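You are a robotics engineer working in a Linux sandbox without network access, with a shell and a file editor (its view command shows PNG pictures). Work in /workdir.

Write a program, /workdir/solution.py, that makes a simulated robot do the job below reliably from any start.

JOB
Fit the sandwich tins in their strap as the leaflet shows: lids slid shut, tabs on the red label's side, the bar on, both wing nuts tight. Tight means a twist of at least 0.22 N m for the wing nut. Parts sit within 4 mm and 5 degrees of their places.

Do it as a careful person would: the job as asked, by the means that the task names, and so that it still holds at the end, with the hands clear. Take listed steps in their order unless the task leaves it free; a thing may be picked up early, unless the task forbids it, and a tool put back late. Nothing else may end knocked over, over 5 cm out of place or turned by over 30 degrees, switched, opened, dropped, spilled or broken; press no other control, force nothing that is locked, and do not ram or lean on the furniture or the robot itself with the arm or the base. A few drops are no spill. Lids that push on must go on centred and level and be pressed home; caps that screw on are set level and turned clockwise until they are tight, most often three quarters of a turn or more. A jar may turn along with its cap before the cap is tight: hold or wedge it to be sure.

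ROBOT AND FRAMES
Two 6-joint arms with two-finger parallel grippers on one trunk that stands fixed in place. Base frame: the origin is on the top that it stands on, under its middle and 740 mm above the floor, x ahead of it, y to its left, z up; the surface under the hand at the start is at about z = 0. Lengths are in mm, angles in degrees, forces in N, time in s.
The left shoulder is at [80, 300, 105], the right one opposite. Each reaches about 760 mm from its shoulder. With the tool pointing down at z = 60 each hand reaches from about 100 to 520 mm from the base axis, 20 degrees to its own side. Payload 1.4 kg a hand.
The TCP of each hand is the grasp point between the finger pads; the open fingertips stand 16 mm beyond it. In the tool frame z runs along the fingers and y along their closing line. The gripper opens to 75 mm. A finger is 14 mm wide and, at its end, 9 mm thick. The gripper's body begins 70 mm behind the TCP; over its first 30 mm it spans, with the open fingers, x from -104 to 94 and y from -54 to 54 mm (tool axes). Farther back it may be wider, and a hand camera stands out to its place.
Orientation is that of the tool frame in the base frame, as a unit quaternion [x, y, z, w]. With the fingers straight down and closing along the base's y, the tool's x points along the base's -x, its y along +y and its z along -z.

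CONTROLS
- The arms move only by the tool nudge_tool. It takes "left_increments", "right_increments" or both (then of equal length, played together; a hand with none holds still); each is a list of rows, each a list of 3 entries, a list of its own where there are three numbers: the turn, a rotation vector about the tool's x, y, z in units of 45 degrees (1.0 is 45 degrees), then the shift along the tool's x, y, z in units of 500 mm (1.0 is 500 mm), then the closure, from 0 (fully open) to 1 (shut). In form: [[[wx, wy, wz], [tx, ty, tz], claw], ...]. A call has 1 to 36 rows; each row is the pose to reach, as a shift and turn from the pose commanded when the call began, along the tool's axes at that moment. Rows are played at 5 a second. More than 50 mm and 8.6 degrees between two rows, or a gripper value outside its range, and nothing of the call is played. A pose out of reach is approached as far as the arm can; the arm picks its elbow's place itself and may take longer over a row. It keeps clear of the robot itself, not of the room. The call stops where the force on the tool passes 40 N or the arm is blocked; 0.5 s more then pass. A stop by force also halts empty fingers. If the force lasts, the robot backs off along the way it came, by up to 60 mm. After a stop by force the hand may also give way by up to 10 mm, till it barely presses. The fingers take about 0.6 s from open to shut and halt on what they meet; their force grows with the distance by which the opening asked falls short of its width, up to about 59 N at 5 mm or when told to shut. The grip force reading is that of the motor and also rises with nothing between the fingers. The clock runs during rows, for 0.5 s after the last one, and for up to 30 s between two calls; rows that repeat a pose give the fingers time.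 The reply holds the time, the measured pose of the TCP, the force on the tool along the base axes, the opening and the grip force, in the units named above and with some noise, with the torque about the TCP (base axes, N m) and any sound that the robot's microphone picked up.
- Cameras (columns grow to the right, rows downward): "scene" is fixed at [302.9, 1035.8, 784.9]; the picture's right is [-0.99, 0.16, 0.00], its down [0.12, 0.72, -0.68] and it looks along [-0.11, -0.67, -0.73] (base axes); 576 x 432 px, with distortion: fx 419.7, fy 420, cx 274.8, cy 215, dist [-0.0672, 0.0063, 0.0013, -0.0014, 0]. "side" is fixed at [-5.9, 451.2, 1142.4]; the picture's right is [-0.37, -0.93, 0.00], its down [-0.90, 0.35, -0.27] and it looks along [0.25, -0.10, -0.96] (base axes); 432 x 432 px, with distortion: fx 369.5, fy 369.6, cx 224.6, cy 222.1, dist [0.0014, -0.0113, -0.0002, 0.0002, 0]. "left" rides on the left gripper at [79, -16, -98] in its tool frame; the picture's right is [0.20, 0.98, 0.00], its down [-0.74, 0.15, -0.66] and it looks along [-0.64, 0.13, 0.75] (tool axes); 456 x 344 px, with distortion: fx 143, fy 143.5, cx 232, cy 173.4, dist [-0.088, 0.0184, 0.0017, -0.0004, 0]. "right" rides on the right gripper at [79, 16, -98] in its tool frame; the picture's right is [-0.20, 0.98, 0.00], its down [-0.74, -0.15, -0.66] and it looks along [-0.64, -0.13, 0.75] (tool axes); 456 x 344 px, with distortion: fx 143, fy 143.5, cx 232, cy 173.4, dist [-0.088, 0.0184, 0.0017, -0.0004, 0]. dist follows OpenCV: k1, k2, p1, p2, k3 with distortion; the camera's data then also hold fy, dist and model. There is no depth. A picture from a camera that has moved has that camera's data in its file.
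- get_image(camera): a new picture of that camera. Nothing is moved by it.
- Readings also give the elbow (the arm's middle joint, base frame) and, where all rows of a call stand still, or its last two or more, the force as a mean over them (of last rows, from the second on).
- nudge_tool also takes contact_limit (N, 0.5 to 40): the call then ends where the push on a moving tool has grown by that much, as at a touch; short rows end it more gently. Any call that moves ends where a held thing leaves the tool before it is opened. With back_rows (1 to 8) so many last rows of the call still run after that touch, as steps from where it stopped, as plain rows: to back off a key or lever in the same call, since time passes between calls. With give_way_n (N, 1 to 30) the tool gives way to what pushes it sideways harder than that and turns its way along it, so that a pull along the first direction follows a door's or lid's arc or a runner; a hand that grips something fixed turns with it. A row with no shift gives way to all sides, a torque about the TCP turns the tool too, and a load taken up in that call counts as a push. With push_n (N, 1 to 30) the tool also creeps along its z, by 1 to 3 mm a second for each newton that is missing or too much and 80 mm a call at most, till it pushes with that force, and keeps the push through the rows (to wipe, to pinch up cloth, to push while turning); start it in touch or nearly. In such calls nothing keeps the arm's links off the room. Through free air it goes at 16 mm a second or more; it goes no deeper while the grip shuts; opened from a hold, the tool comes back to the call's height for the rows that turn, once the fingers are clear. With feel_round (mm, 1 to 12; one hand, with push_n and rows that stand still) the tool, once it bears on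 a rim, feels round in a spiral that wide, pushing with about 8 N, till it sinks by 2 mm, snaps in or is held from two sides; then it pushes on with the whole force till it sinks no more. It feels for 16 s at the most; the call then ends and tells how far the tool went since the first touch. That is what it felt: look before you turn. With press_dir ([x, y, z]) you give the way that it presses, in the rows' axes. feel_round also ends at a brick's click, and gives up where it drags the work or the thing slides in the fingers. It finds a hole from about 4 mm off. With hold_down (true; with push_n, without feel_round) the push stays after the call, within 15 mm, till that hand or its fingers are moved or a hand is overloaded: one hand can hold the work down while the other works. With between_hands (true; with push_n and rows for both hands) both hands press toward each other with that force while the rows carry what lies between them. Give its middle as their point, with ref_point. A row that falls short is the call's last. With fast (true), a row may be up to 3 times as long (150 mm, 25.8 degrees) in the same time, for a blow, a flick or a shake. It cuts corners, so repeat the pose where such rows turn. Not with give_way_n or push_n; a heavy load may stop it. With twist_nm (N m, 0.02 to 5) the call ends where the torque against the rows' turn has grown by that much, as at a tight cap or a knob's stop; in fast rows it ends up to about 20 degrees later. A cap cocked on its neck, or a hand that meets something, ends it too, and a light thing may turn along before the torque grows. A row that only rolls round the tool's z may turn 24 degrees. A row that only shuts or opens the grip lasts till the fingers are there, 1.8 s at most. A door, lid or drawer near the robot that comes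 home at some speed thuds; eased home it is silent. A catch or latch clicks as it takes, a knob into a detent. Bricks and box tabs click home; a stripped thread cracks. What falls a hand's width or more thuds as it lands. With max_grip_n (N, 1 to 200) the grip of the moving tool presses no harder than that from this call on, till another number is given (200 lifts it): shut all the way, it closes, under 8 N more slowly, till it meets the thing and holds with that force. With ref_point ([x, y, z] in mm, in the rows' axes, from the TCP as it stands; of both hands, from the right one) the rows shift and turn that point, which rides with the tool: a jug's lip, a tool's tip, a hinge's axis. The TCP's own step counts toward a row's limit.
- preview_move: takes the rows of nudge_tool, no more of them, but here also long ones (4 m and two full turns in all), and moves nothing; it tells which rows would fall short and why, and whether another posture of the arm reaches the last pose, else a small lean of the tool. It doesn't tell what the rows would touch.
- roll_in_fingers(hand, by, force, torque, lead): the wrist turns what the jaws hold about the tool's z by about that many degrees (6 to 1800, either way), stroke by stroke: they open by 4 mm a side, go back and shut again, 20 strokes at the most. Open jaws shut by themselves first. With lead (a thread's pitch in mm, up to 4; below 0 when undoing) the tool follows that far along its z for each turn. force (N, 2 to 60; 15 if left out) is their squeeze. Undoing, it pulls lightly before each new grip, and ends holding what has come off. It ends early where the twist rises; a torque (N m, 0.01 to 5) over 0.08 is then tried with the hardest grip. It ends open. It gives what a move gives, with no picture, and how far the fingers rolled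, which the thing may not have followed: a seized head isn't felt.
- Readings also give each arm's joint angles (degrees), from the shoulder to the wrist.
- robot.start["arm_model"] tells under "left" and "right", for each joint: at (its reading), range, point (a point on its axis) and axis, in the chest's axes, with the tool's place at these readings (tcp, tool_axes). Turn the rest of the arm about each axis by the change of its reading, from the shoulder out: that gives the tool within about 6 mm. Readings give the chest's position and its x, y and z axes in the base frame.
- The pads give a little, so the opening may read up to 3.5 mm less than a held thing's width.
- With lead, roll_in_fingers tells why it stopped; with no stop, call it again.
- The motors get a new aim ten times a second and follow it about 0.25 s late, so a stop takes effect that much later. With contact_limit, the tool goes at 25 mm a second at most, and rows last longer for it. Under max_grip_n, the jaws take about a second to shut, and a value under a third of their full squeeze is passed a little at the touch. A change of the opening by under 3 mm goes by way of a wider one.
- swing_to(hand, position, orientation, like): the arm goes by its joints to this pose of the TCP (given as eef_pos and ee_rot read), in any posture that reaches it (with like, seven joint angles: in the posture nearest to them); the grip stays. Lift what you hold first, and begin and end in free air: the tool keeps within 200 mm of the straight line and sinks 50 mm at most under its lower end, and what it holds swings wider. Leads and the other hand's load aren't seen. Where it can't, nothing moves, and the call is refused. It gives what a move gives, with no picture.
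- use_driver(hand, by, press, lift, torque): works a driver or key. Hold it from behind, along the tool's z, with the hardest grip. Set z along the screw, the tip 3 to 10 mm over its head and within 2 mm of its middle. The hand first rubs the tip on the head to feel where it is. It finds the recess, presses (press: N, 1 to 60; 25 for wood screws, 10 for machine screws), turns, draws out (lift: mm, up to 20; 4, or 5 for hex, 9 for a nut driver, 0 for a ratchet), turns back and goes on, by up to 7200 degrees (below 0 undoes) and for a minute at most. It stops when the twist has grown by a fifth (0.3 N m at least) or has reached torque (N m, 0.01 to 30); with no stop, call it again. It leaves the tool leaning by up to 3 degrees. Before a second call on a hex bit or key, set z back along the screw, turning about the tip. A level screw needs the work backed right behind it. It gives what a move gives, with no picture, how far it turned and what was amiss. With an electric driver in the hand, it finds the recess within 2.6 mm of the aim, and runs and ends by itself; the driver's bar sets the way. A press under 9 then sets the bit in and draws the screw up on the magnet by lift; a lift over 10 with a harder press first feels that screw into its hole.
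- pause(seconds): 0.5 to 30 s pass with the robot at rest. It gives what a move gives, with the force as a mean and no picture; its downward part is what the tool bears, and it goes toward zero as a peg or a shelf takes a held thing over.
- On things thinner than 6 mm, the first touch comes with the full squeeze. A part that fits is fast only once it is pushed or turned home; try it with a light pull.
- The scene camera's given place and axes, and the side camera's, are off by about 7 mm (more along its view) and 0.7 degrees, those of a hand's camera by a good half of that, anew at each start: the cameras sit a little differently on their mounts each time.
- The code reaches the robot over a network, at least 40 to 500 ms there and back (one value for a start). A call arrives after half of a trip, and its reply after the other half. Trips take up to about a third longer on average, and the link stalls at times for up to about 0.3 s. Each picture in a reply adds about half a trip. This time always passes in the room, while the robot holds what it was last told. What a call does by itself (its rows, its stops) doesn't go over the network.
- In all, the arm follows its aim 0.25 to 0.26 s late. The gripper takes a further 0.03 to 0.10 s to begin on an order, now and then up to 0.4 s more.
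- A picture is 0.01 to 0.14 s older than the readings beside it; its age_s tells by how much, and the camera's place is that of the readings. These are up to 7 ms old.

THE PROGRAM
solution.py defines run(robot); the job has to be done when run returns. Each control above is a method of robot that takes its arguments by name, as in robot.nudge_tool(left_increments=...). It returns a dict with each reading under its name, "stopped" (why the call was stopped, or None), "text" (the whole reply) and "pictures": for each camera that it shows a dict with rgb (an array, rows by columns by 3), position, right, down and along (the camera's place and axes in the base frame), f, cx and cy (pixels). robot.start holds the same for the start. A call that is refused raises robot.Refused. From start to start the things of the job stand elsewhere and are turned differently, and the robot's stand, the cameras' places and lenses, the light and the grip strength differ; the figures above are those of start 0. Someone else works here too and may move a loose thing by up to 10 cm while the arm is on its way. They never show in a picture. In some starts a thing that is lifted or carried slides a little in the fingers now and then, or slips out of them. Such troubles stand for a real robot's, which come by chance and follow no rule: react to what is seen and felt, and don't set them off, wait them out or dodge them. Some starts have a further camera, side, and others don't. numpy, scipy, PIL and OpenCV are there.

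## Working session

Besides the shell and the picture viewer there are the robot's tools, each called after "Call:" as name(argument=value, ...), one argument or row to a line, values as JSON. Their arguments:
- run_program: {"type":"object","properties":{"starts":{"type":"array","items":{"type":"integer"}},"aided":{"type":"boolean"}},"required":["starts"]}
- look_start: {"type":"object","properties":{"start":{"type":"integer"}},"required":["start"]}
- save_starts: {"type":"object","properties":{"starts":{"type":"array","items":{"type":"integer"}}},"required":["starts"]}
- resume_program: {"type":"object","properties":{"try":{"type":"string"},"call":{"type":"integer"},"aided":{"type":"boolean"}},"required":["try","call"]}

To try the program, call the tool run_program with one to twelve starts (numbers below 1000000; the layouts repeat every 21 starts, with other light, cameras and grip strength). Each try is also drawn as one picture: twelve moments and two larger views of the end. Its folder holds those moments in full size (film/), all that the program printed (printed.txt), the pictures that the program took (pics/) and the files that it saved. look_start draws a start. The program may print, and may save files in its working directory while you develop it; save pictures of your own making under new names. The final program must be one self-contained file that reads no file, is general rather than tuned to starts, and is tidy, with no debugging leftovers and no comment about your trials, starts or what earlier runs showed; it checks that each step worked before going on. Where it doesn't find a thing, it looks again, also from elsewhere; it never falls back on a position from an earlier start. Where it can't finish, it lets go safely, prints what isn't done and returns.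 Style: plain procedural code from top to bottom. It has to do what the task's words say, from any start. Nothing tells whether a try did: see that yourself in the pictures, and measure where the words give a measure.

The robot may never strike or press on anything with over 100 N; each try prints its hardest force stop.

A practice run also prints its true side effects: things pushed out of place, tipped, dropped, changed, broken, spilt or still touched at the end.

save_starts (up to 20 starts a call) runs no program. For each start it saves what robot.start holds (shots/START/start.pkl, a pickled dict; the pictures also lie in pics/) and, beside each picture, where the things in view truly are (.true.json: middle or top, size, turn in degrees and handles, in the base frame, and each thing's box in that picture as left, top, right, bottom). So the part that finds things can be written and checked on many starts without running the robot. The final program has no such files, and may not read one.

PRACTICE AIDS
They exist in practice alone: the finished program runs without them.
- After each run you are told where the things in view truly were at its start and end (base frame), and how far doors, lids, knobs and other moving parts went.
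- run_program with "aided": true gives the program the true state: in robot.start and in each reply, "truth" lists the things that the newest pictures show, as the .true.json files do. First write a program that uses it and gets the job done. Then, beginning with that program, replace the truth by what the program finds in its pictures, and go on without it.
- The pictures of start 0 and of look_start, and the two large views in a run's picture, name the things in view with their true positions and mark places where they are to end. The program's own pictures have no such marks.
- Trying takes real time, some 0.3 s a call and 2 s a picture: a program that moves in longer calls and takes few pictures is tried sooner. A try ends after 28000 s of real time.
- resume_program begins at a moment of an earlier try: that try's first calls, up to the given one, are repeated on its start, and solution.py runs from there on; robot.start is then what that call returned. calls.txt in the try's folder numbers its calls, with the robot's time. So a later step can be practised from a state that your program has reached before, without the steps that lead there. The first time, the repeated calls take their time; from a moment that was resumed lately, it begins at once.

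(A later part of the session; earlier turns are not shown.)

```bash
cd /workdir; cat src/f_handle.py
```

```text
# ---------------------------------------------------------------- looking

# The azimuth, reach and roll of the places to look from.
SURVEY = [*product((-55, -20, 15, 50, 85), [230], [0]), *product((90, 55, 20, -10, -40), [270], [90])]
SECOND_SURVEY = [*product((-70, -35, 0, 35, 70), [290], [-90]), *product((65, 30, 0, -35, -70), [280], [0])]


def calibrate_camera():
    """The fingers show how the camera sits on the hand. Along its view it can be far off."""
    pictures, results = [], []
    for width in (30, FULL_OPENING):
        set_opening(width)
        pictures.append(take_picture())
    for along in (0, -8, 8, -16, 16):
        S["camera"]["pose"] = given_mount(pictures[-1]) @ shift(z=along)
        for _ in range(2):
            put(S["camera"], S["hand"], S["camera"]["pose"], (3, 3, 7, .4, .4, .4))
            share = sum(fit_shapes(picture, [S["hand"]])[0] or 0 for picture in pictures)
        results.append((share, remember()))
    recall(max(results, key=lambda result: result[0])[1])


def pictures_from(places):
    travel(overlook(*places[0]))
    pictures = [take_picture()]
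    for place in places[1:]:
        follow(swing(here(), overlook(*place)))
        pictures.append(take_picture())
    return pictures


def missing(kind=None):
    return [t for t in S["things"] if t["pose"] is None and kind in (None, t["kind"])]


def search_table():
    """Look over the whole table, from a second set of places if need be, for all that is missing."""
    pictures = []
    for places in (SURVEY, SECOND_SURVEY):
        pictures += pictures_from(places)
        if missing("strap"):
            find_strap(pictures)
        for kind in list(COUNTS)[1:]:
            if missing(kind) and not missing("strap"):
                find(missing(kind), pictures)
        if not missing():
            break
    else:
        raise Trouble("could not find: " + ", ".join(t["kind"] for t in missing()))
    for picture in pictures:
        match(picture)
    x, y = cells(WORK_AREA)
    S["table"] = np.any([colour_layer(pictures, "wood", 0, WORK_AREA) > .5]
                        + [covered(t["kind"], place_of(t), x, y, 45) for t in known(*SHAPES)], axis=0)


def find_nearby(thing, picture):
    """Find a loose thing on the table at or near its last place, and tell whether it shows clearly.
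    If it does not, that place is kept."""
    memory, was, kind = remember(), place_of(thing), thing["kind"]
    if (kind == "nut" or is_upright(thing)) and fit_on_table(thing, picture, was) and shows_clearly(thing, picture):
        return True
    recall(memory)
    find([thing], [picture], around(was, dict(strap=360, bar=360, nut=140).get(kind, 170)))
    say('REFIND', thing['kind'], None if thing['pose'] is None else (step_between(was, thing['pose']), round(thing['fit'], 2)))
    if thing["pose"] is not None and shows_clearly(thing, picture):
        points = carry(inverse(place_of(S["camera"])) @ place_of(thing), body_points(kind))
        if in_picture(picture, points).mean() > .7:
            return True
    recall(memory)
    return False


def look():
    """Take a picture and bring all poses up to date with it, also those of things that were moved."""
    picture = take_picture()
    match(picture)
    for thing in known("strap", "tin", "lid", "bar"):
        if thing["parent"] is None and is_astray(thing):
            find_nearby(thing, picture)
    return picture


def look_around(thing):
    """Find a loose thing, however it lies, from three places above where it was, else from all over the table."""
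    azimuth, reach = np.clip(azimuth_of(place_of(thing)), -45, 90), np.clip(from_shoulder(thing) - 130, 230, 290)
    pictures = pictures_from([(azimuth + aside, reach) for aside in (-22, 22, 0)])
    if thing["kind"] == "nut":
        find([thing], pictures, around(place_of(thing), 220))
    elif not (find_nearby(thing, pictures[-1]) if thing is S["strap"] else find_fallen(thing, pictures)):
        thing["pose"] = None
    if thing["pose"] is None:
        search_table()


def locate(thing):
    """Make sure where a loose thing is: from here if it shows, else from elsewhere."""
    picture = look()
    if not (fits(thing) and thing["kind"] != "nut" or find_nearby(thing, picture)):
        look_around(thing)


def fell_on_studs(thing):
    """Look whether the bar or a nut, let go right over its place, has come to sit there."""
    seats = dict(bar=[shift(z=POST_TOP) @ turn(Z, angle) for angle in (0, 180)],
                 nut=[shift(0, y, THREAD_START) @ turn(Z, angle) for y in STUDS for angle in range(0, 180, 20)])
    was, memory = inverse(place_of(S["strap"])) @ place_of(thing), remember()
    near = [seat for seat in seats.get(thing["kind"], []) if np.linalg.norm((seat - was)[:2, 3]) < 25]
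    if near:
        best_fit(thing, take_picture(), S["strap"], near, (1, 1, 1, .5, .5, 8 * (thing["kind"] == "nut")), CREEP)
        say('ON STUDS?', thing['kind'], thing['fit'], step_between(np.eye(4), thing['pose']))
        if share_found(thing) > CLEAR_FIT[thing["kind"]]:
            return True
    recall(memory)
    return False


# ---------------------------------------------------------------- picking and putting down

HOVER = dict(tin=42, lid=35, bar=30, nut=35)  # how far above its grip the hand stops to look
SQUEEZE = dict(tin=40, lid=55, bar=55, nut=65)  # N
# How far a thing can be off, in the tool's axes, once the fingers have shut on it and after a slip.
IN_HAND = dict(tin=(1, .3, 1, .4, 1, .5), lid=(1, .3, 1, .4, 1, .5), bar=(.7, .3, .7, .4, .3, .3),
               nut=(.8, .3, .6, 1, 1.5, 3))
SLIPPED = dict(tin=(4, .4, 4, .5, 5, .5), lid=(4, .4, 3, .5, 5, .5), bar=(3, .3, 2, .4, 3, .3),
               nut=(2, .3, 2, 1, 4, 3))
# The slips to try when it does not show where it was: slides along the tool's x, and turns about its y.
LONG_SLIPS = [*product((0, -8, 8), (0, -15, 15, -30, 30)), *product((-44, -32, -20, 20, 32, 44), (0, -15, 15))]
SLIPS = dict(tin=LONG_SLIPS, lid=LONG_SLIPS, bar=[*product([0], range(-15, 16, 5))], nut=[(0, 0)])
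LEG = 5  # strides that a load is carried between two looks


def from_shoulder(thing):
    return np.linalg.norm(place_of(thing)[:2, 3] - FOOT[:2, 3])


def is_slanted(pose):
    return not is_toppled(pose) and pose[Z, Z] < .99


def backed(pose, hold, distance):
    """The tool's pose at a distance above its grip on a thing at this pose; from a slanted one, along its own z."""
    return pose @ shift(z=distance) @ hold["pose"] if is_slanted(pose) else above(pose @ hold["pose"], distance)


def ranked_grips(thing, pose, boxes, stations=None, count=1):
    """The best few grips, with their costs, for taking a thing from this pose. Given stations, a function
    from the tool's pose on the thing to its later poses, only final grips that also serve there."""
    boxes_with_it = boxes + [(pose, limits) for limits in BOXES[thing["kind"]]]
    ranked = []
    for hold in sorted(grips_for(thing["kind"], pose), key=lambda hold: hold["cost"]):
        if len(ranked) >= count and hold["cost"] >= ranked[count - 1][0]:
            break
        if hold["final"] or not stations:
            cost = hold["cost"] + 15 * sum(hold is failed for failed in thing["failed"])
            cost += awkwardness([pose @ hold["pose"]], hold["opening"], boxes_with_it)
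            if is_slanted(pose) and cost < np.inf:
                cost += awkwardness([backed(pose, hold, HOVER[thing["kind"]])], hold["opening"], boxes_with_it)
            later = stations(hold["held"]) if stations else []
            if later and cost < np.inf:
                cost += awkwardness(later, hold["width"] + 6, boxes)
            if cost < np.inf and not any(map(meets_robot, [pose @ hold["pose"]] + later[:2])):
                ranked = sorted(ranked + [(cost, hold)], key=lambda entry: entry[0])
    return ranked[:count]


def free_spots(thing, boxes):
    """Poses within easy reach at which a thing can lie on the table, well clear of all else."""
    x, y = cells(WORK_AREA)
    points = body_points(thing["kind"])
    for reach, azimuth, yaw in product((250, 300, 350, 400, 440), range(-80, 91, 10), (0, -45, 45, 90)):
        spot = FOOT @ turn(Z, azimuth) @ shift(reach) @ turn(Z, yaw)
        if (distances(carry(spot, points), boxes).min() > 22
                and S["table"][covered(thing["kind"], spot, x, y, 30)].mean() > .97):
            yield spot


def plan_pick(thing, stations):
    """The grip to take a thing with, if there is one, and a spot to set it down first, if that is needed."""
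    pose, boxes = place_of(thing), obstacles(without=thing)
    plans = [(cost, hold, None) for cost, hold in ranked_grips(thing, pose, boxes, stations)]
    if thing["kind"] != "bar" and not (plans and plans[0][0] < 45):
        grips = ranked_grips(thing, pose, boxes, count=4)
        for spot, (cost, hold) in product(free_spots(thing, boxes), grips):
            rest = spot @ hold["rest"]
            cost += 25 + np.linalg.norm(spot[:2, 3] - pose[:2, 3]) / 40
            cost += awkwardness([rest @ hold["held"]], hold["opening"] + 4, boxes)
            if cost < min([plan[0] for plan in plans], default=np.inf):
                again = (ranked_grips(thing, rest, boxes) if is_toppled(rest)
                         else ranked_grips(thing, spot, boxes, stations))
                plans += [(cost + later, hold, rest) for later, _ in again]
    if not plans:
        return None, None
    say('plan', thing['kind'], round(from_shoulder(thing)), [(round(c), h['width'], round(h['cost']), s is not None) for c, h, s in [min(plans, key=lambda plan: plan[0])]])
    return min(plans, key=lambda plan: plan[0])[1:]


def close_on(thing, hold):
    """Shut the fingers. Tells whether they stopped at the width of the grip; the thing then goes with the hand."""
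    set_opening(0, max_grip_n=SQUEEZE[thing["kind"]])
    S["hold"] = hold
    if abs(S["width"] - hold["width"] + 1) > min(3.5, .7 * hold["width"]):
        say('BAD WIDTH', thing['kind'], S['width'], hold['width'])
        if is_empty():
            thing["fit"] = 0.0
        set_opening(hold["opening"])
        return False
    off, spread = step_between(place_of(thing) @ hold["pose"], here()), np.array(IN_HAND[thing["kind"]])
    put(thing, S["hand"], inverse(hold["held"] @ twist(off * (1, 0, 1, 0, 1, 0))), spread, .3 * spread)
    return True


def is_empty():
    return S["width"] < .4 * S["hold"]["width"]


def see_held(thing):
    """Look. Tells whether the thing is still in the hand. A slip is believed if it fits clearly better."""
    picture, kind = look(), thing["kind"]
    if is_empty():
        say('LOST', thing['kind'], S['width'])
        return False
    steady, share, was = remember(), share_found(thing), thing["pose"]
    guesses = [was] if fits(thing) else [shift(x, 0, z) @ turn(Y, angle) @ was
                                         for (x, angle), z in product(SLIPS[kind], (0, 7))]
    slipped = best_fit(thing, picture, S["hand"], guesses, SLIPPED[kind], thing["drift"])
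    if share_found(thing) > share + .035 or not fits(thing): say('SLIP?', thing['kind'], share, share_found(thing), step_between(inverse(was), inverse(thing['pose'])))
    if not slipped or share_found(thing) < share + (.1 if kind == "nut" else .05):
        recall(steady)
    return not is_astray(thing)


def carry_along(thing, route):
    """Follow a route with the held thing, looking on the way. Tells whether it stayed clear to its end."""
    least = min(gaps_along(route)) - 3
    for first in range(0, len(route), LEG):
        if first:
            see_held(thing)
            if is_empty() or min(gaps_along(route[first - 1:])) < least:
                say('NEW ROUTE', least, min(gaps_along(route[first - 1:])))
                return False
        if follow(route[first:first + LEG]):
            move(above(here(), 40))
            return False
    return True


def carry_to(thing, goal):
    """Take the held thing to the tool's pose that the function gives, low if it can. Tells whether it is still held."""
    for attempt in range(5):
        route = attempt < 4 and low_route(goal())
        if not route:
            travel(goal())
        if not route or carry_along(thing, route) or is_empty():
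            break
    return see_held(thing)


def let_go(thing, parent=None, height=0.0):
    """Open the fingers. The thing is then taken to lie flat at this height on its new parent."""
    pose = inverse(place_of(parent)) @ place_of(thing)
    set_opening(S["hold"]["opening"] - 3)
    spread = 2 * ON_TABLE + (0 if parent is None else np.array([0, 0, .5, .5, .5, 0]))
    put(thing, parent, shift(*pose[:2, 3], height) @ turn(Z, heading(pose)), spread, CREEP)


def off_by(thing, pose):
    """By how much a thing is off a pose: three shifts and three turns, in the axes of that pose."""
    return step_between(pose, place_of(thing))


def tool_for(thing, pose):
    """The pose of the tool that gives the held thing this pose."""
    return pose @ inverse(thing["pose"])


def set_down(thing, spot):
    """Lay the held thing on the table at a spot, draw back and see where it is."""
    if not is_empty() and carry_to(thing, lambda: above(tool_for(thing, spot), OVER_TABLE)):
        move(above(tool_for(thing, spot), 12))
    if not is_empty():
        press(shift(z=-3) @ tool_for(thing, spot), 7)
    let_go(thing, None, REST_TOP * (thing["kind"] == "bar"))
    move(above(here(), HOVER[thing["kind"]]))
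    if not fell_on_studs(thing):
        locate(thing)


def put_aside(thing):
    """Set the held thing down at the nearest free spot; the bar goes back on its rest."""
    boxes, pose = obstacles(), place_of(thing)
    spots = (S["rests"][-1:] if thing["kind"] == "bar"
             else [spot @ S["hold"]["rest"] for spot in free_spots(thing, boxes)])
    set_down(thing, min(spots, key=lambda spot: awkwardness([tool_for(thing, spot)], S["hold"]["opening"], boxes)
                        + gap_between(spot, pose)[0] / 40))


def grasp(thing, hold):
    """Shut the fingers on a thing. Tells whether they hold it; if not, it has been located anew."""
    kind, planned = thing["kind"], place_of(thing)
    set_opening(hold["opening"])
    travel(backed(planned, hold, HOVER[kind]))
    locate(thing)
    if kind != "lid" and gap_between(planned, place_of(thing))[1] > 160:
        put(thing, None, thing["pose"] @ turn(Z, 180), ON_TABLE, CREEP)
    distance, angle = gap_between(planned, place_of(thing))
    if distance > 10 or angle > 10 or gap_between(here(), planned @ hold["pose"])[0] > HOVER[kind] + 20:
        say('replan', kind, distance, angle)
        return False
    move(backed(place_of(thing), hold, HOVER[kind] - 8))
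    planned = place_of(thing)
    for height in (HOVER[kind] - 18, 6, 0, 0, 0, 0):
        free = ease(backed(place_of(thing), hold, height))
        look()
        gone = is_astray(thing) or gap_between(planned, place_of(thing))[0] > 10
        miss = (here() - place_of(thing) @ hold["pose"])[:3, 3] * (1, 1, 1.5 if free else .8)
        if gone or np.linalg.norm(miss) < 2.2 and not height:
            break
    say('grip', kind, step_between(place_of(thing) @ hold["pose"], here()), thing['fit'], S['reply']['left_wrist_force'])
    if np.linalg.norm(miss) < 4 and not gone and close_on(thing, hold):
        return True
    thing["failed"].append(hold)
    move(backed(planned, hold, HOVER[kind]))
    locate(thing)
    return False


def pick(thing, hold):
    """Take a loose thing and lift it. Tells whether it is in the hand; if not, it has been located anew."""
    if not grasp(thing, hold):
        return False
    spot = place_of(thing)
    if thing["kind"] != "nut":
        spot = shift(*spot[:2, 3], REST_TOP * (thing["kind"] == "bar")) @ turn(Z, heading(spot))
    say(before := thing["pose"], quiet=True)
    move(above(here(), OVER_TABLE + 3))
    if see_held(thing):
        say('held', S['width'], step_between(inverse(before), inverse(thing['pose'])), thing['fit'])
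        return True
    thing["failed"].append(hold)
    set_down(thing, spot)
    return False


def fetch(thing, stations):
    """Get a thing into the hand with a grip that serves at the stations."""
    for attempt in range(14):
        hold, spot = plan_pick(thing, stations)
        if hold is None or attempt in (6, 10):
            say('NO PLAN', attempt, hold is None, thing['kind'], step_between(np.eye(4), place_of(thing)))
            look_around(thing)
        elif pick(thing, hold):
            if spot is None:
                return
            set_down(thing, spot)
    raise Trouble("could not pick up a " + thing["kind"])


def bring(thing, stations):
    """Carry a thing to just above the first of the stations. Tells whether it arrived, held fit for all of them."""
    if not is_held(thing):
        fetch(thing, stations)
    for _ in range(3):
        if not carry_to(thing, lambda: above(stations(inverse(thing["pose"]))[0], 4)):
            break
        if not (fits(S["strap"]) or find_nearby(S["strap"], take_picture())):
            put_aside(thing)
            look_around(S["strap"])
            return False
        poses = stations(inverse(thing["pose"]))
        slid = gap_between(S["hold"]["held"], inverse(thing["pose"]))[0]
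        if slid > 15 or awkwardness(poses, S["width"], obstacles()) == np.inf:
            say('UNFIT HOLD', thing['kind'], slid, min(map(joint_room, poses)))
            break
        if gap_between(here(), above(poses[0], 4))[0] < 15:
            move(poses[0])
            return True
    put_aside(thing)
    return False


def home_in(thing, goal, tolerance):
    """Look and correct until the held thing has the pose that the function gives. Tells whether it is still held."""
    for _ in range(4):
        if not see_held(thing):
            return False
        distance, angle = gap_between(place_of(thing), goal())
        if max(distance, angle) < tolerance:
            break
        ease(tool_for(thing, goal()))
    return True


def lower(thing, goal):
    """Press the held thing down to the pose that the function gives. Tells whether it got down there."""
    for _ in range(2):
        press(shift(z=-2) @ tool_for(thing, goal()), 7)
        doubt(S["strap"], .5 * ON_TABLE)
        held, off = see_held(thing), off_by(thing, goal())
        say('lower', thing['kind'], off, thing['fit'], S['reply']['left_wrist_force'])
        if not held or off[Z] < 2.5 or np.abs(np.delete(off, Z)).max() > 2:
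            break
    return held and off[Z] < 2.5


def rub(thing, goal, radius):
    """Move the held thing in a spiral about a goal, pressing lightly on what it rests on, so that it can drop in."""
    centre = shift(z=off_by(thing, goal)[Z] - 2) @ tool_for(thing, goal)
    angles = np.arange(30, 750, 30)
    spiral = [shift(*turn(Z, angle)[:2, 0] * radius * min(angle / 360, 1)) @ centre for angle in angles]
    follow(spiral + [centre], in_touch=True, contact_limit=14)
```

View /workdir/view/a.png

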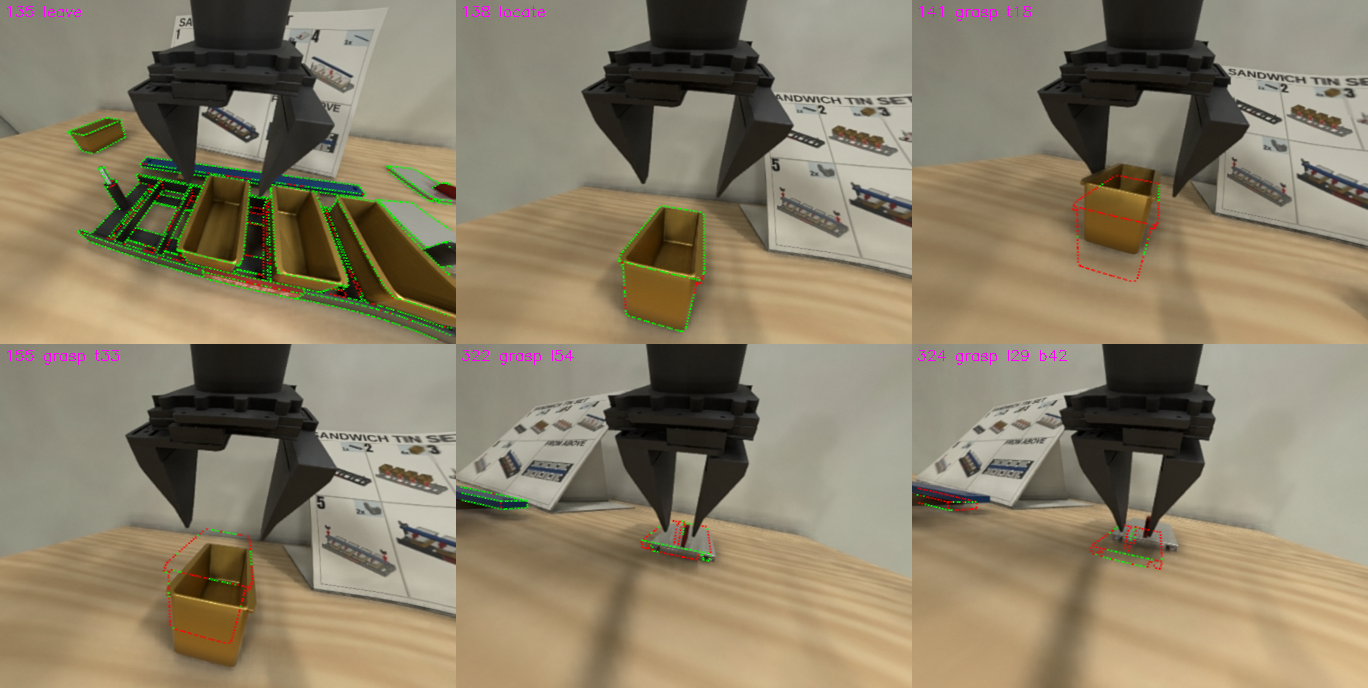

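```bash
cd /workdir; cat src/e_move.py src/g_steps.py src/h_run.py
```

```text
# ---------------------------------------------------------------- moving

ROW_LENGTH, ROW_TURN = 35.0, 7.0
ELBOW_STEP = 1.5, 3.8  # degrees a row when straight and when bent; any faster, and the forearm lags its readings
FRICTION = np.array([.08, .14, .1, .22, .19, .27])  # degrees by which each joint trails its aim
TOUCH = 6.0  # N
STRIDE, OVER_TABLE, OVER_THINGS = 20.0, 16.0, 10.0  # of a load that is carried
BERTH = 40.0  # that it likes to give the robot itself and the leaflet


class Trouble(Exception):
    """The job cannot go on."""


def rows_from(origin, poses, grip):
    rows, rotation = [], np.zeros(3)
    for pose in poses:
        step = step_between(origin, pose)
        angle = np.linalg.norm(step[3:])
        rotation = step[3:] * (1 - 360 / angle if angle > 90 and step[3:] @ rotation < 0 else 1)
        rows.append([list(rotation / 45), list(step[:3] / 500), grip])
    return rows


def send(start, poses, hand="left", **options):
    """Play the rows that lead from the start through these poses, up to one that falls short.
    Gives why they were stopped, or None."""
    for first in range(0, len(poses), 36):
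        rows = rows_from(poses[first - 1] if first else start, poses[first:first + 36], S["grip"] * (hand == "left"))
        note_reply(S["robot"].nudge_tool(**{hand + "_increments": rows}, **options))
        if S["reply"]["stopped"] or "short by" in S["reply"]["text"]:
            break
    return S["reply"]["stopped"]


def paced(aims):
    """Poses for these joint angles, with others between them where the step would be too big for a row."""
    poses = []
    for a, b in zip([S["aim"]] + aims, aims):
        distance, angle = gap_between(links(a)[3], links(b)[3])
        elbow = abs(b[2] - a[2]) / np.interp(min(a[2], b[2]), (26, 45), ELBOW_STEP)
        count = int(max(distance / (ROW_LENGTH + 5), angle / (ROW_TURN + .6), elbow)) + 1
        poses += [links(joints)[3] for joints in np.linspace(a, b, count + 1)[1:]]
    return poses


def follow(poses, in_touch=False, **options):
    """Lead the tool truly through these poses, allowing for the joints' friction. Gives why it stopped, or None.
    What the tool falls short by is made up for in the next move, unless it is in touch."""
    aims, goal = [], S["joints"]
    for pose in [between for a, b in zip([here()] + poses, poses) for between in straight(a, b)]:
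        before, goal = goal, joints_for(pose)
        S["way"] = np.clip(S["way"] + (goal - before) / .12, -1, 1)
        aims.append(goal + FRICTION * S["way"])
    stopped = send(links(S["aim"])[3], paced(aims), **options)
    miss = S["joints"] - goal
    S["aim"] = aims[-1] + (miss if stopped else 0 if in_touch else miss - np.clip(miss / 2, -FRICTION, FRICTION))
    return stopped


def here():
    return place_of(S["hand"])


def straight(start, end, length=ROW_LENGTH):
    """Poses along a straight line, without the first."""
    step = step_between(start, end)
    distance, angle = gap_between(start, end)
    count = int(max(distance / length, angle / ROW_TURN) - 1e-6) + 1
    return [start @ twist(step * k / count) for k in range(1, count + 1)]


def swing(start, end, length=ROW_LENGTH):
    """Poses that the tool passes when all joints turn evenly, without the first."""
    first, last = joints_for(start), joints_for(end)
    count = int(np.abs(last - first).max() / ROW_TURN) + 1
    while True:
        poses = [tool_at(joints) for joints in np.linspace(first, last, count + 1)]
        steps = np.max([gap_between(a, b) for a, b in zip(poses, poses[1:])], axis=0)
        excess = (steps / (length, ROW_TURN)).max()
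        if excess <= 1:
            return poses[1:]
        count = int(count * excess) + 1


def move(goal, **options):
    return follow(straight(here(), goal, 12), **options)


def ease(goal, force=TOUCH):
    """Move slowly in a straight line. Tells whether the tool got there without a touch."""
    return not follow(straight(here(), goal, 4), contact_limit=force)


def press(goal, force):
    """Move slowly toward a pose that may lie beyond what the tool can get to."""
    follow(straight(here(), goal, 4), in_touch=True, contact_limit=force)


def set_opening(width, **options):
    S["grip"] = float(np.clip(1 - width / FULL_OPENING, 0, 1))
    send(np.eye(4), [np.eye(4)] * 4, **options)


def above(pose, height):
    """A pose higher up: straight above where the arm reaches it, else lifted at the shoulder."""
    joints = joints_for(pose)
    reach = np.linalg.norm(pose[:2, 3] - FOOT[:2, 3])
    for share in np.linspace(0, 1, 6):
        lifted = tool_at(joints - (0, np.degrees(share * height / reach), 0, 0, 0, 0))
        lifted = shift(z=(1 - share) * height) @ lifted
        if joint_room(lifted) >= min(joint_room(pose), 4) - .5:
            break
    return lifted


def overlook(azimuth, reach=230, roll=0):
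    """A pose well above everything on the table."""
    return tool_at(solve_joints(FOOT @ turn(Z, azimuth) @ shift(reach, 0, 172) @ pointing(0, 5) @ turn(Z, roll)))


def drawn_in(pose):
    """A high pose near the shoulder, with the arm turned and the wrist rolled as at this pose."""
    joints = joints_for(pose)
    return tool_at(np.r_[joints[0], joints_for(overlook(0, 260))[1:5], joints[5]])


def meets_robot(tool):
    """Whether the robot, which keeps clear of itself, would stop short of a pose close to it."""
    if min(np.linalg.norm(tool[:2, 3] - FOOT[:2, 3]), np.linalg.norm(tool[:2, 3])) > 225:
        return False
    high = np.linspace(joints_for(drawn_in(here())), joints_for(drawn_in(tool)), 4)
    poses = [links(joints)[3] for joints in (*high, joints_for(above(tool, 35)), joints_for(tool))]
    text = S["robot"].preview_move(left_increments=rows_from(links(S["aim"])[3], poses, S["grip"]))["text"]
    say('preview', text[:100])
    return "would meet" in text


def load_points():
    return next((carry(t["pose"], body_points(t["kind"])) for t in known() if is_held(t)), None)


def travel(goal):
    """Go to a pose in free air by the lowest route that keeps well clear of everything."""
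    start, boxes, load = here(), obstacles(), load_points()
    ends = [(pose[:3, 3], .7 * clearance(pose, S["width"], boxes, load)) for pose in (start, goal)]
    routes = [[start, goal]] + [[start, above(start, h), above(goal, h), goal] for h in (25, 55, 90)]
    for h in (30, 70):
        routes.append([start, above(start, h), drawn_in(start), drawn_in(goal), above(goal, h), goal])
    best = -np.inf
    for route in routes:
        spare = min(clearance(pose, S["width"], boxes, load)
                    - min(25, *(gap + .2 * np.linalg.norm(pose[:3, 3] - end) for end, gap in ends))
                    for a, b in zip(route, route[1:]) for pose in swing(a, b, 14))
        if spare > best:
            best, chosen = spare, route
        if best >= 0:
            break
    if best < 0: say('ROUTE', best, [g for _, g in ends])
    legs = [swing(a, b) for a, b in zip(chosen, chosen[1:])]
    if follow([pose for leg in legs for pose in leg + leg[-1:]]):
        move(above(here(), 40))


def cell_of(points):
    x0, x1, y0, y1 = WORK_AREA
    return np.int32((np.clip(points[:, :2], (x0, y0), (x1 - 1, y1 - 1)) - (x0, y0)) / CELL)


def skyline(boxes):
    """How high the hand and its load have to stay over each cell of the work area."""
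    heights = np.full(cells(WORK_AREA)[0].shape, OVER_TABLE, np.float32)
    for pose, limits in boxes:
        corners, layer = carry(pose, box(*limits)), np.zeros_like(heights)
        cv2.fillConvexPoly(layer, cv2.convexHull(cell_of(corners))[..., ::-1].copy(), corners[:, 2].max() + OVER_THINGS)
        heights = np.maximum(heights, layer)
    return cv2.dilate(heights, cv2.getStructuringElement(cv2.MORPH_ELLIPSE, (9, 9)))


def low_path(start, goal, boxes, load):
    """Poses a stride apart that keep a load low and, where they can, over bare table. None if there is no way."""
    tall = [(pose, limits) for pose, limits in boxes if limits[5] > 100]
    heights = skyline([(pose, limits) for pose, limits in boxes if limits[5] <= 100])
    span = goal[:2, 3] - start[:2, 3]
    count = int(np.linalg.norm(span) / STRIDE) + 1
    strides = np.array([span / count, span[::-1] * (-1, 1) * STRIDE / np.linalg.norm(span)])
    turns = [tool_at(joints)[:3, :3] for joints in np.linspace(joints_for(start), joints_for(goal), 41)]
    points = np.vstack([load, finger_points(S["width"]), HAND_BALLS[:, :3]])
    radii = np.r_[np.zeros(len(points) - len(HAND_BALLS)), HAND_BALLS[:, 3]]
    least_room = min(3, joint_room(start), joint_room(goal)) - 1
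    least_gap = min(14, *(clearance(pose, S["width"], tall, load) for pose in (start, goal))) - 4
    queue, paths = [(0.0, 0, 0, ())], {(): []}
    while queue:
        cost, i, j, previous = heappop(queue)
        if (i, j) in paths or not (-6 < i < count + 6 and abs(j) < 10):
            continue
        share = np.hypot(i, j) / (np.hypot(i, j) + np.hypot(count - i, j))
        pose = frame(np.r_[start[:2, 3] + (i, j) @ strides, 0], turns[round(40 * share)])
        placed = carry(pose, points)
        under = heights[tuple(cell_of(placed).T)]
        pose[2, 3] = (under + radii - placed[:, 2]).max()
        fall = pose[2, 3] + placed[:len(load), 2].min()
        paths[i, j] = paths[previous] + [pose]
        if joint_room(pose) > least_room and (gap := clearance(pose, S["width"], tall, load)) > least_gap:
            if (i, j) == (count, 0):
                return paths[i, j]
            risk = (fall / OVER_TABLE) ** 2 + 4 * np.mean(under[:len(load)] > OVER_TABLE) + max(BERTH - gap, 0) ** 2 / 9
            for di, dj in product((-1, 0, 1), repeat=2):
                heappush(queue, (cost + np.hypot(di, dj) * risk, i + di, j + dj, (i, j)))
    return None


def gaps_along(route):
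    boxes, load = obstacles(), load_points()
    return [clearance(pose, S["width"], boxes, load) for a, b in zip(route, route[1:]) for pose in straight(a, b, 14)]


def low_route(goal):
    """A smooth way for the held thing on which a fall would do little harm. None if there is no clear one."""
    start = here()
    path = np.linalg.norm((goal - start)[:2, 3]) > 2 * STRIDE and low_path(start, goal, obstacles(), load_points())
    if not path:
        say('NO LOW PATH', np.linalg.norm((goal - start)[:2, 3]))
        return None
    route = [above(start, max(path[0][2, 3], path[1][2, 3], start[2, 3]) - start[2, 3])]
    for three in zip(path, path[1:], path[2:]):
        places = np.array(three)[:, :3, 3]
        route.append(frame(np.r_[places[:, :2].mean(0), places[:, 2].max()], three[1][:3, :3]))
    route += [above(goal, max(path[-1][2, 3], path[-2][2, 3], goal[2, 3]) - goal[2, 3]), goal]
    gaps = gaps_along(route)
    say('carry', len(path), round(min(gaps)), [round(carry(p, load_points())[:, 2].min()) for p in route[::2]])
    return route if min(gaps) > min(9, gaps[0], gaps[-1]) - 2 else None


def park_right_arm():
    start = read_pose(S["reply"], "right")
    send(start, straight(start, shift(60, -300, 190) @ turn(Z, -15) @ shift(230) @ pointing(0, 10)), hand="right")


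# ---------------------------------------------------------------- the steps of the leaflet

TIN_AIM = 0.7  # off the middle of a pocket, since the label narrows it
LID_TRAVEL = 93.0  # from where only the lid's front edge lies on the tin
BAR_LIMITS = 3.5, 4, 2, 1, 3, 1.5
PITCH = 1.0
TIGHT, TWIST_AIM = .28, .33  # N m; both leave a margin over what the job asks, for the noise of the reading


def on(parent, x=0.0, y=0.0, z=0.0):
    return place_of(parent) @ shift(x, y, z)


def sits_at(thing, pose, limits):
    return not is_astray(thing) and (np.abs(off_by(thing, pose)) < limits).all()


def leave(thing, parent, height):
    """Let go of a thing on its parent, draw back and look at it."""
    let_go(thing, parent, height)
    doubt(S["strap"], ON_TABLE)
    move(above(here(), HOVER[thing["kind"]]))
    look()
    say('left', thing['kind'], step_between(np.eye(4), thing['pose']), thing['fit'])


def take_as_loose(thing):
    """A thing did not stay where it was fitted: find out where it is."""
    put(thing, None, place_of(thing) @ shift(z=-place_of(thing)[2, 3]), 7 * ON_TABLE, CREEP)
    locate(thing)


def seat_tin(tin, pocket):
    def seat(height=0.0):
        return on(S["strap"], TIN_AIM, pocket, TIN_SEAT + height)

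    if not bring(tin, lambda held: [seat(height) @ held for height in (30, 0)]):
        return False
    if not (home_in(tin, lambda: seat(25), 1) and lower(tin, seat) and sits_at(tin, seat(), (4, 4, 3, 4, 4, 4))):
        move(above(here(), 30))
        return False
    leave(tin, S["strap"], TIN_SEAT)
    return sits_at(tin, seat(), (3.5, 3.5, 2, 3, 3, 4))


def lid_track(tin, back, height=0.0):
    return on(tin, -back, 0, LID_SEAT + height)


def slide(lid, tin, back, height, force, slack):
    """Slide the held lid along its track. Tells whether it is then in line, and within the slack of that place."""
    press(tool_for(lid, lid_track(tin, back, height)), force)
    doubt(tin, ON_TABLE)
    doubt(S["strap"], 1.5 * ON_TABLE)
    held = see_held(lid)
    say('lid', off_by(lid, lid_track(tin, 0)), lid['fit'], tin['fit'], S['reply']['left_wrist_force'])
    return held and sits_at(lid, lid_track(tin, max(back, 0)), (slack, 2.5, 4, 3, 7, 4))


def start_lid(lid, tin):
    """Press the lid's front edge on the tin's rim and slide its rails under the lips. Tells whether they went in."""
    places = (LID_TRAVEL, 12), (LID_TRAVEL, 0), (0, 0)
    if not bring(lid, lambda held: [lid_track(tin, *place) @ held for place in places]):
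        return False
    if not home_in(lid, lambda: lid_track(tin, LID_TRAVEL, 5), .9):
        return False
    return slide(lid, tin, LID_TRAVEL, -2.2, 10, 5) and slide(lid, tin, 68, -2.2, 8, 13)


def slide_lid(lid, tin):
    started = grasp(lid, S["hold"]) if lid["parent"] is tin else start_lid(lid, tin) and slide(lid, tin, 45, -1, 8, 25)
    if started and slide(lid, tin, 8, -1, 8, 25):
        for force, gap in ((6, .8), (8, 1.5), (10, 2.5)):
            if slide(lid, tin, -7, -1, force, 20) and off_by(lid, lid_track(tin, 0))[X] > -gap:
                leave(lid, tin, LID_SEAT)
                return sits_at(lid, lid_track(tin, 0), (3.5, 3, 2, 3, 3, 4))
    if is_held(lid):
        press(tool_for(lid, lid_track(tin, LID_TRAVEL + 3, off_by(lid, lid_track(tin, 0))[Z])), 15)
        move(above(here(), 15))
    return False


def gauge_bar(bar):
    """Look at the ends of the bar, which the hand camera cannot see once the bar is held."""
    set_opening(FULL_OPENING)
    for end in STUDS:
        if abs(off_by(bar, place_of(S["strap"]))[3 + Z]) > 90:
            put(bar, bar["parent"], bar["pose"] @ turn(Z, 180), 2 * ON_TABLE, CREEP)
        views = [on(bar, -45, end, 95) @ pointing(0, tilt) for tilt in (10, 20, 30, 40, 50)]
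        views = [view for view in views if awkwardness([view], FULL_OPENING, obstacles()) < 5]
        if views:
            travel(views[0])
            locate(bar)
            say('gauge', off_by(bar, place_of(S["strap"])), bar['fit'])
    if bar["parent"] is None:
        S["rests"].append(place_of(bar))


def lay_bar(bar, strap):
    def level(height):
        return on(strap, 0, 0, height)

    if not is_held(bar):
        gauge_bar(bar)
        if sits_at(bar, level(POST_TOP), BAR_LIMITS):
            put(bar, strap, shift(z=POST_TOP), ON_TABLE, CREEP)
            return True
    if not bring(bar, lambda held: [level(height) @ held for height in (STUD_TOP + 10, POST_TOP)]):
        return False
    if not home_in(bar, lambda: level(STUD_TOP + 4), .6):
        return False
    for radius in (0, 4, 7):
        if radius:
            rub(bar, level(POST_TOP), radius)
        if lower(bar, lambda: level(POST_TOP)):
            break
    if not sits_at(bar, level(POST_TOP), (4, 7, 2.5, 1.5, 4, 1.5)):
        move(tool_for(bar, level(STUD_TOP + 20)))
        return False
    bar["pose"] = inverse(here()) @ level(POST_TOP)
    leave(bar, strap, POST_TOP)
    return sits_at(bar, level(POST_TOP), BAR_LIMITS)


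def over_stud(stud, height, roll, held):
    """The tool's pose when it holds a nut at this height on a stud, rolled so far from the arm's plane."""
    foot = on(S["strap"], y=stud)
    return shift(*foot[:2, 3], height) @ turn(Z, azimuth_of(foot) + roll - heading(held @ turn(Z, 90)) + 90) @ held


def roll_at(stud, tool):
    return (heading(tool @ turn(Z, 90)) - heading(over_stud(stud, 0, 0, tool) @ turn(Z, 90)) + 180) % 360 - 180


def leave_on_stud(nut, stud):
    """Open the fingers clear of the wings. The nut stays on its stud."""
    pose = inverse(place_of(S["strap"])) @ place_of(nut)
    set_opening(50)
    height = np.clip(pose[2, 3], NUT_SEAT, THREAD_START)
    put(nut, S["strap"], shift(0, stud, height) @ turn(Z, heading(pose)), (.5, .5, 1, 1, 1, 6), (.1, .1, .3, .1, .1, 1))
    doubt(S["strap"], .5 * ON_TABLE)


def start_nut(nut, stud):
    """Put a nut on its stud and lower it to the thread."""
    def centred(height):
        return over_stud(stud, height, 0, inverse(nut["pose"])) @ nut["pose"]

    if not bring(nut, lambda held: [over_stud(stud, height, 0, held) for height in (STUD_TOP + 10, THREAD_START)]):
        return False
    if (home_in(nut, lambda: centred(STUD_TOP + 3), .7) and lower(nut, lambda: centred(THREAD_START))
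            and sits_at(nut, centred(THREAD_START), (3.5, 3.5, 3, 8, 8, 180))):
        leave_on_stud(nut, stud)
        return True
    move(tool_for(nut, centred(STUD_TOP + 10)))
    return False


def plan_strokes(nut, stud):
    """How far the wrist can roll to either side at a stud, and the grips to use. Quarter turns take two grips."""
    boxes = obstacles(without=nut)
    for limit, tilt in [(90, 0), (90, 10), (45, 10), (45, 20), (45, 30), (45, 40)]:
        held = across_wings(tilt)["held"]
        poses = [over_stud(stud, height, roll, held)
                 for height in (NUT_SEAT, THREAD_START) for roll in np.linspace(-limit - 8, limit + 8, 7)]
        if awkwardness(poses, 50, boxes) < 10:
            say('strokes', limit, tilt)
            return limit, both_ways([across_wings(tilt)] + [across_hub(tilt)] * (limit < 90))
    raise Trouble("no room to turn a nut")


def arc(stud, held, height, start, end, step):
    """Tool poses about a stud from one roll to another, sinking with the thread when they turn clockwise."""
    rolls = np.linspace(start, end, int(abs(end - start) / step) + 2)[1:]
    return [over_stud(stud, height - PITCH * max(start - roll, 0) / 360, roll, held) for roll in rolls]


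def regrip_nut(nut, stud, limit, grips):
    """Wind the open hand back and shut it on the nut. Tells whether it holds the nut."""
    rolls = [roll_at(stud, place_of(nut) @ hold["pose"]) for hold in grips]
    roll, hold = max((entry for entry in zip(rolls, grips) if entry[0] < limit + 8), key=lambda entry: entry[0])
    follow(arc(stud, hold["held"], place_of(nut)[2, 3] + 1, roll_at(stud, here()), roll, 6))
    picture = look()
    if not fits(nut):
        best_fit(nut, picture, S["strap"], [nut["pose"] @ turn(Z, angle) for angle in range(-60, 100, 20)],
                 (.5, .5, 2, 1, 1, 10), nut["drift"])
    roll = roll_at(stud, place_of(nut) @ hold["pose"])
    say('regrip', hold['width'], roll, step_between(np.eye(4), nut['pose']), nut['fit'])
    if abs(roll) > limit + 15:
        return False
    move(over_stud(stud, place_of(nut)[2, 3], roll, hold["held"]))
    return close_on(nut, hold)


def wring_nut(stud, limit, friction):
    """Turn the held nut on in small steps until it is tight or the grip begins to give. Gives the most twist read."""
    axis, tool, twists = shift(*on(S["strap"], y=stud)[:2, 3]), here(), [0.0]
    for angle in np.arange(4, min(roll_at(stud, tool) + limit + 10, 29), 3):
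        follow([axis @ turn(Z, -angle) @ inverse(axis) @ tool] * 4, in_touch=True)
        twists.append(S["reply"]["left_wrist_torque"][Z] - friction)
        if not max(twists) - .07 < twists[-1] < TWIST_AIM:
            break
    say('wring', roll_at(stud, tool), S['reply']['left_grasp_force'], np.array(twists) * 100)
    return max(twists)


def tighten_nut(nut, stud):
    """Turn a nut stroke by stroke until it resists, then wring it. Tells whether it is tight and down on the bar."""
    limit, grips = plan_strokes(nut, stud)
    running, tight = [], False
    for _ in range(int(12 * 180 / limit)):
        if tight or not any(regrip_nut(nut, stud, limit, grips) for _ in range(3)):
            break
        stroke = arc(stud, S["hold"]["held"], place_of(nut)[2, 3] - .8, roll_at(stud, here()), -limit, 6)
        if follow(stroke, twist_nm=.2):
            tight = wring_nut(stud, limit, np.median(running or [.1])) > TIGHT
        else:
            running.append(S["reply"]["left_wrist_torque"][Z])
        leave_on_stud(nut, stud)
    move(above(here(), HOVER["nut"]))
    look()
    say('tight', tight, len(running), step_between(np.eye(4), nut['pose']), nut['fit'])
    return tight and place_of(nut)[2, 3] < NUT_SEAT + 3


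def fit_nut(nut, stud):
    if nut["parent"] is not S["strap"] and not start_nut(nut, stud):
        return False
    return tighten_nut(nut, stud)


# ---------------------------------------------------------------- the job

def next_thing(kind):
    """The loose thing to fit next: the nut on the side of the first stud, else the nearest that can be gripped."""
    loose = [t for t in known(kind) if not t["done"]]
    if kind == "nut":
        return min(loose, key=lambda nut: off_by(nut, place_of(S["strap"]))[Y])
    return min(loose, key=lambda t: (not ranked_grips(t, place_of(t), obstacles(without=t)), from_shoulder(t)))


def complete(step, kind, place):
    """Fit a loose thing of this kind at a place. After two failed attempts it is taken anew."""
    thing = next_thing(kind)
    for attempt in range(6):
        if step(thing, place):
            thing["done"] = True
            return
        say('AGAIN', kind)
        if is_held(thing) and (attempt % 2 or is_empty()):
            put_aside(thing)
        elif root(thing) is S["strap"] and is_astray(thing):
            take_as_loose(thing)
    raise Trouble("could not fit a " + kind)


def withdraw():
    """Set down what is still in the hand and move it clear."""
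    for thing in filter(is_held, known()):
        with suppress(Trouble, S["robot"].Refused):
            put_aside(thing)
    with suppress(S["robot"].Refused):
        move(above(here(), 30))
        travel(overlook(80))


def run(robot):
    begin(robot)
    try:
        park_right_arm()
        travel(overlook(*SURVEY[0]))
        calibrate_camera()
        search_table()
        S["rests"] = [place_of(bar) for bar in known("bar")]
        for pocket in POCKETS:
            complete(seat_tin, "tin", pocket)
        for tin in sorted(known("tin"), key=lambda tin: tin["pose"][1, 3]):
            complete(slide_lid, "lid", tin)
        complete(lay_bar, "bar", S["strap"])
        for stud in STUDS:
            complete(fit_nut, "nut", stud)
    except (Trouble, robot.Refused) as trouble:
        left = [t["kind"] for t in S["things"] if not t["done"] and t["kind"] in GRIPS]
        print(f"Stopped: {trouble}. Not fitted: {', '.join(left)}.")
    withdraw()
```

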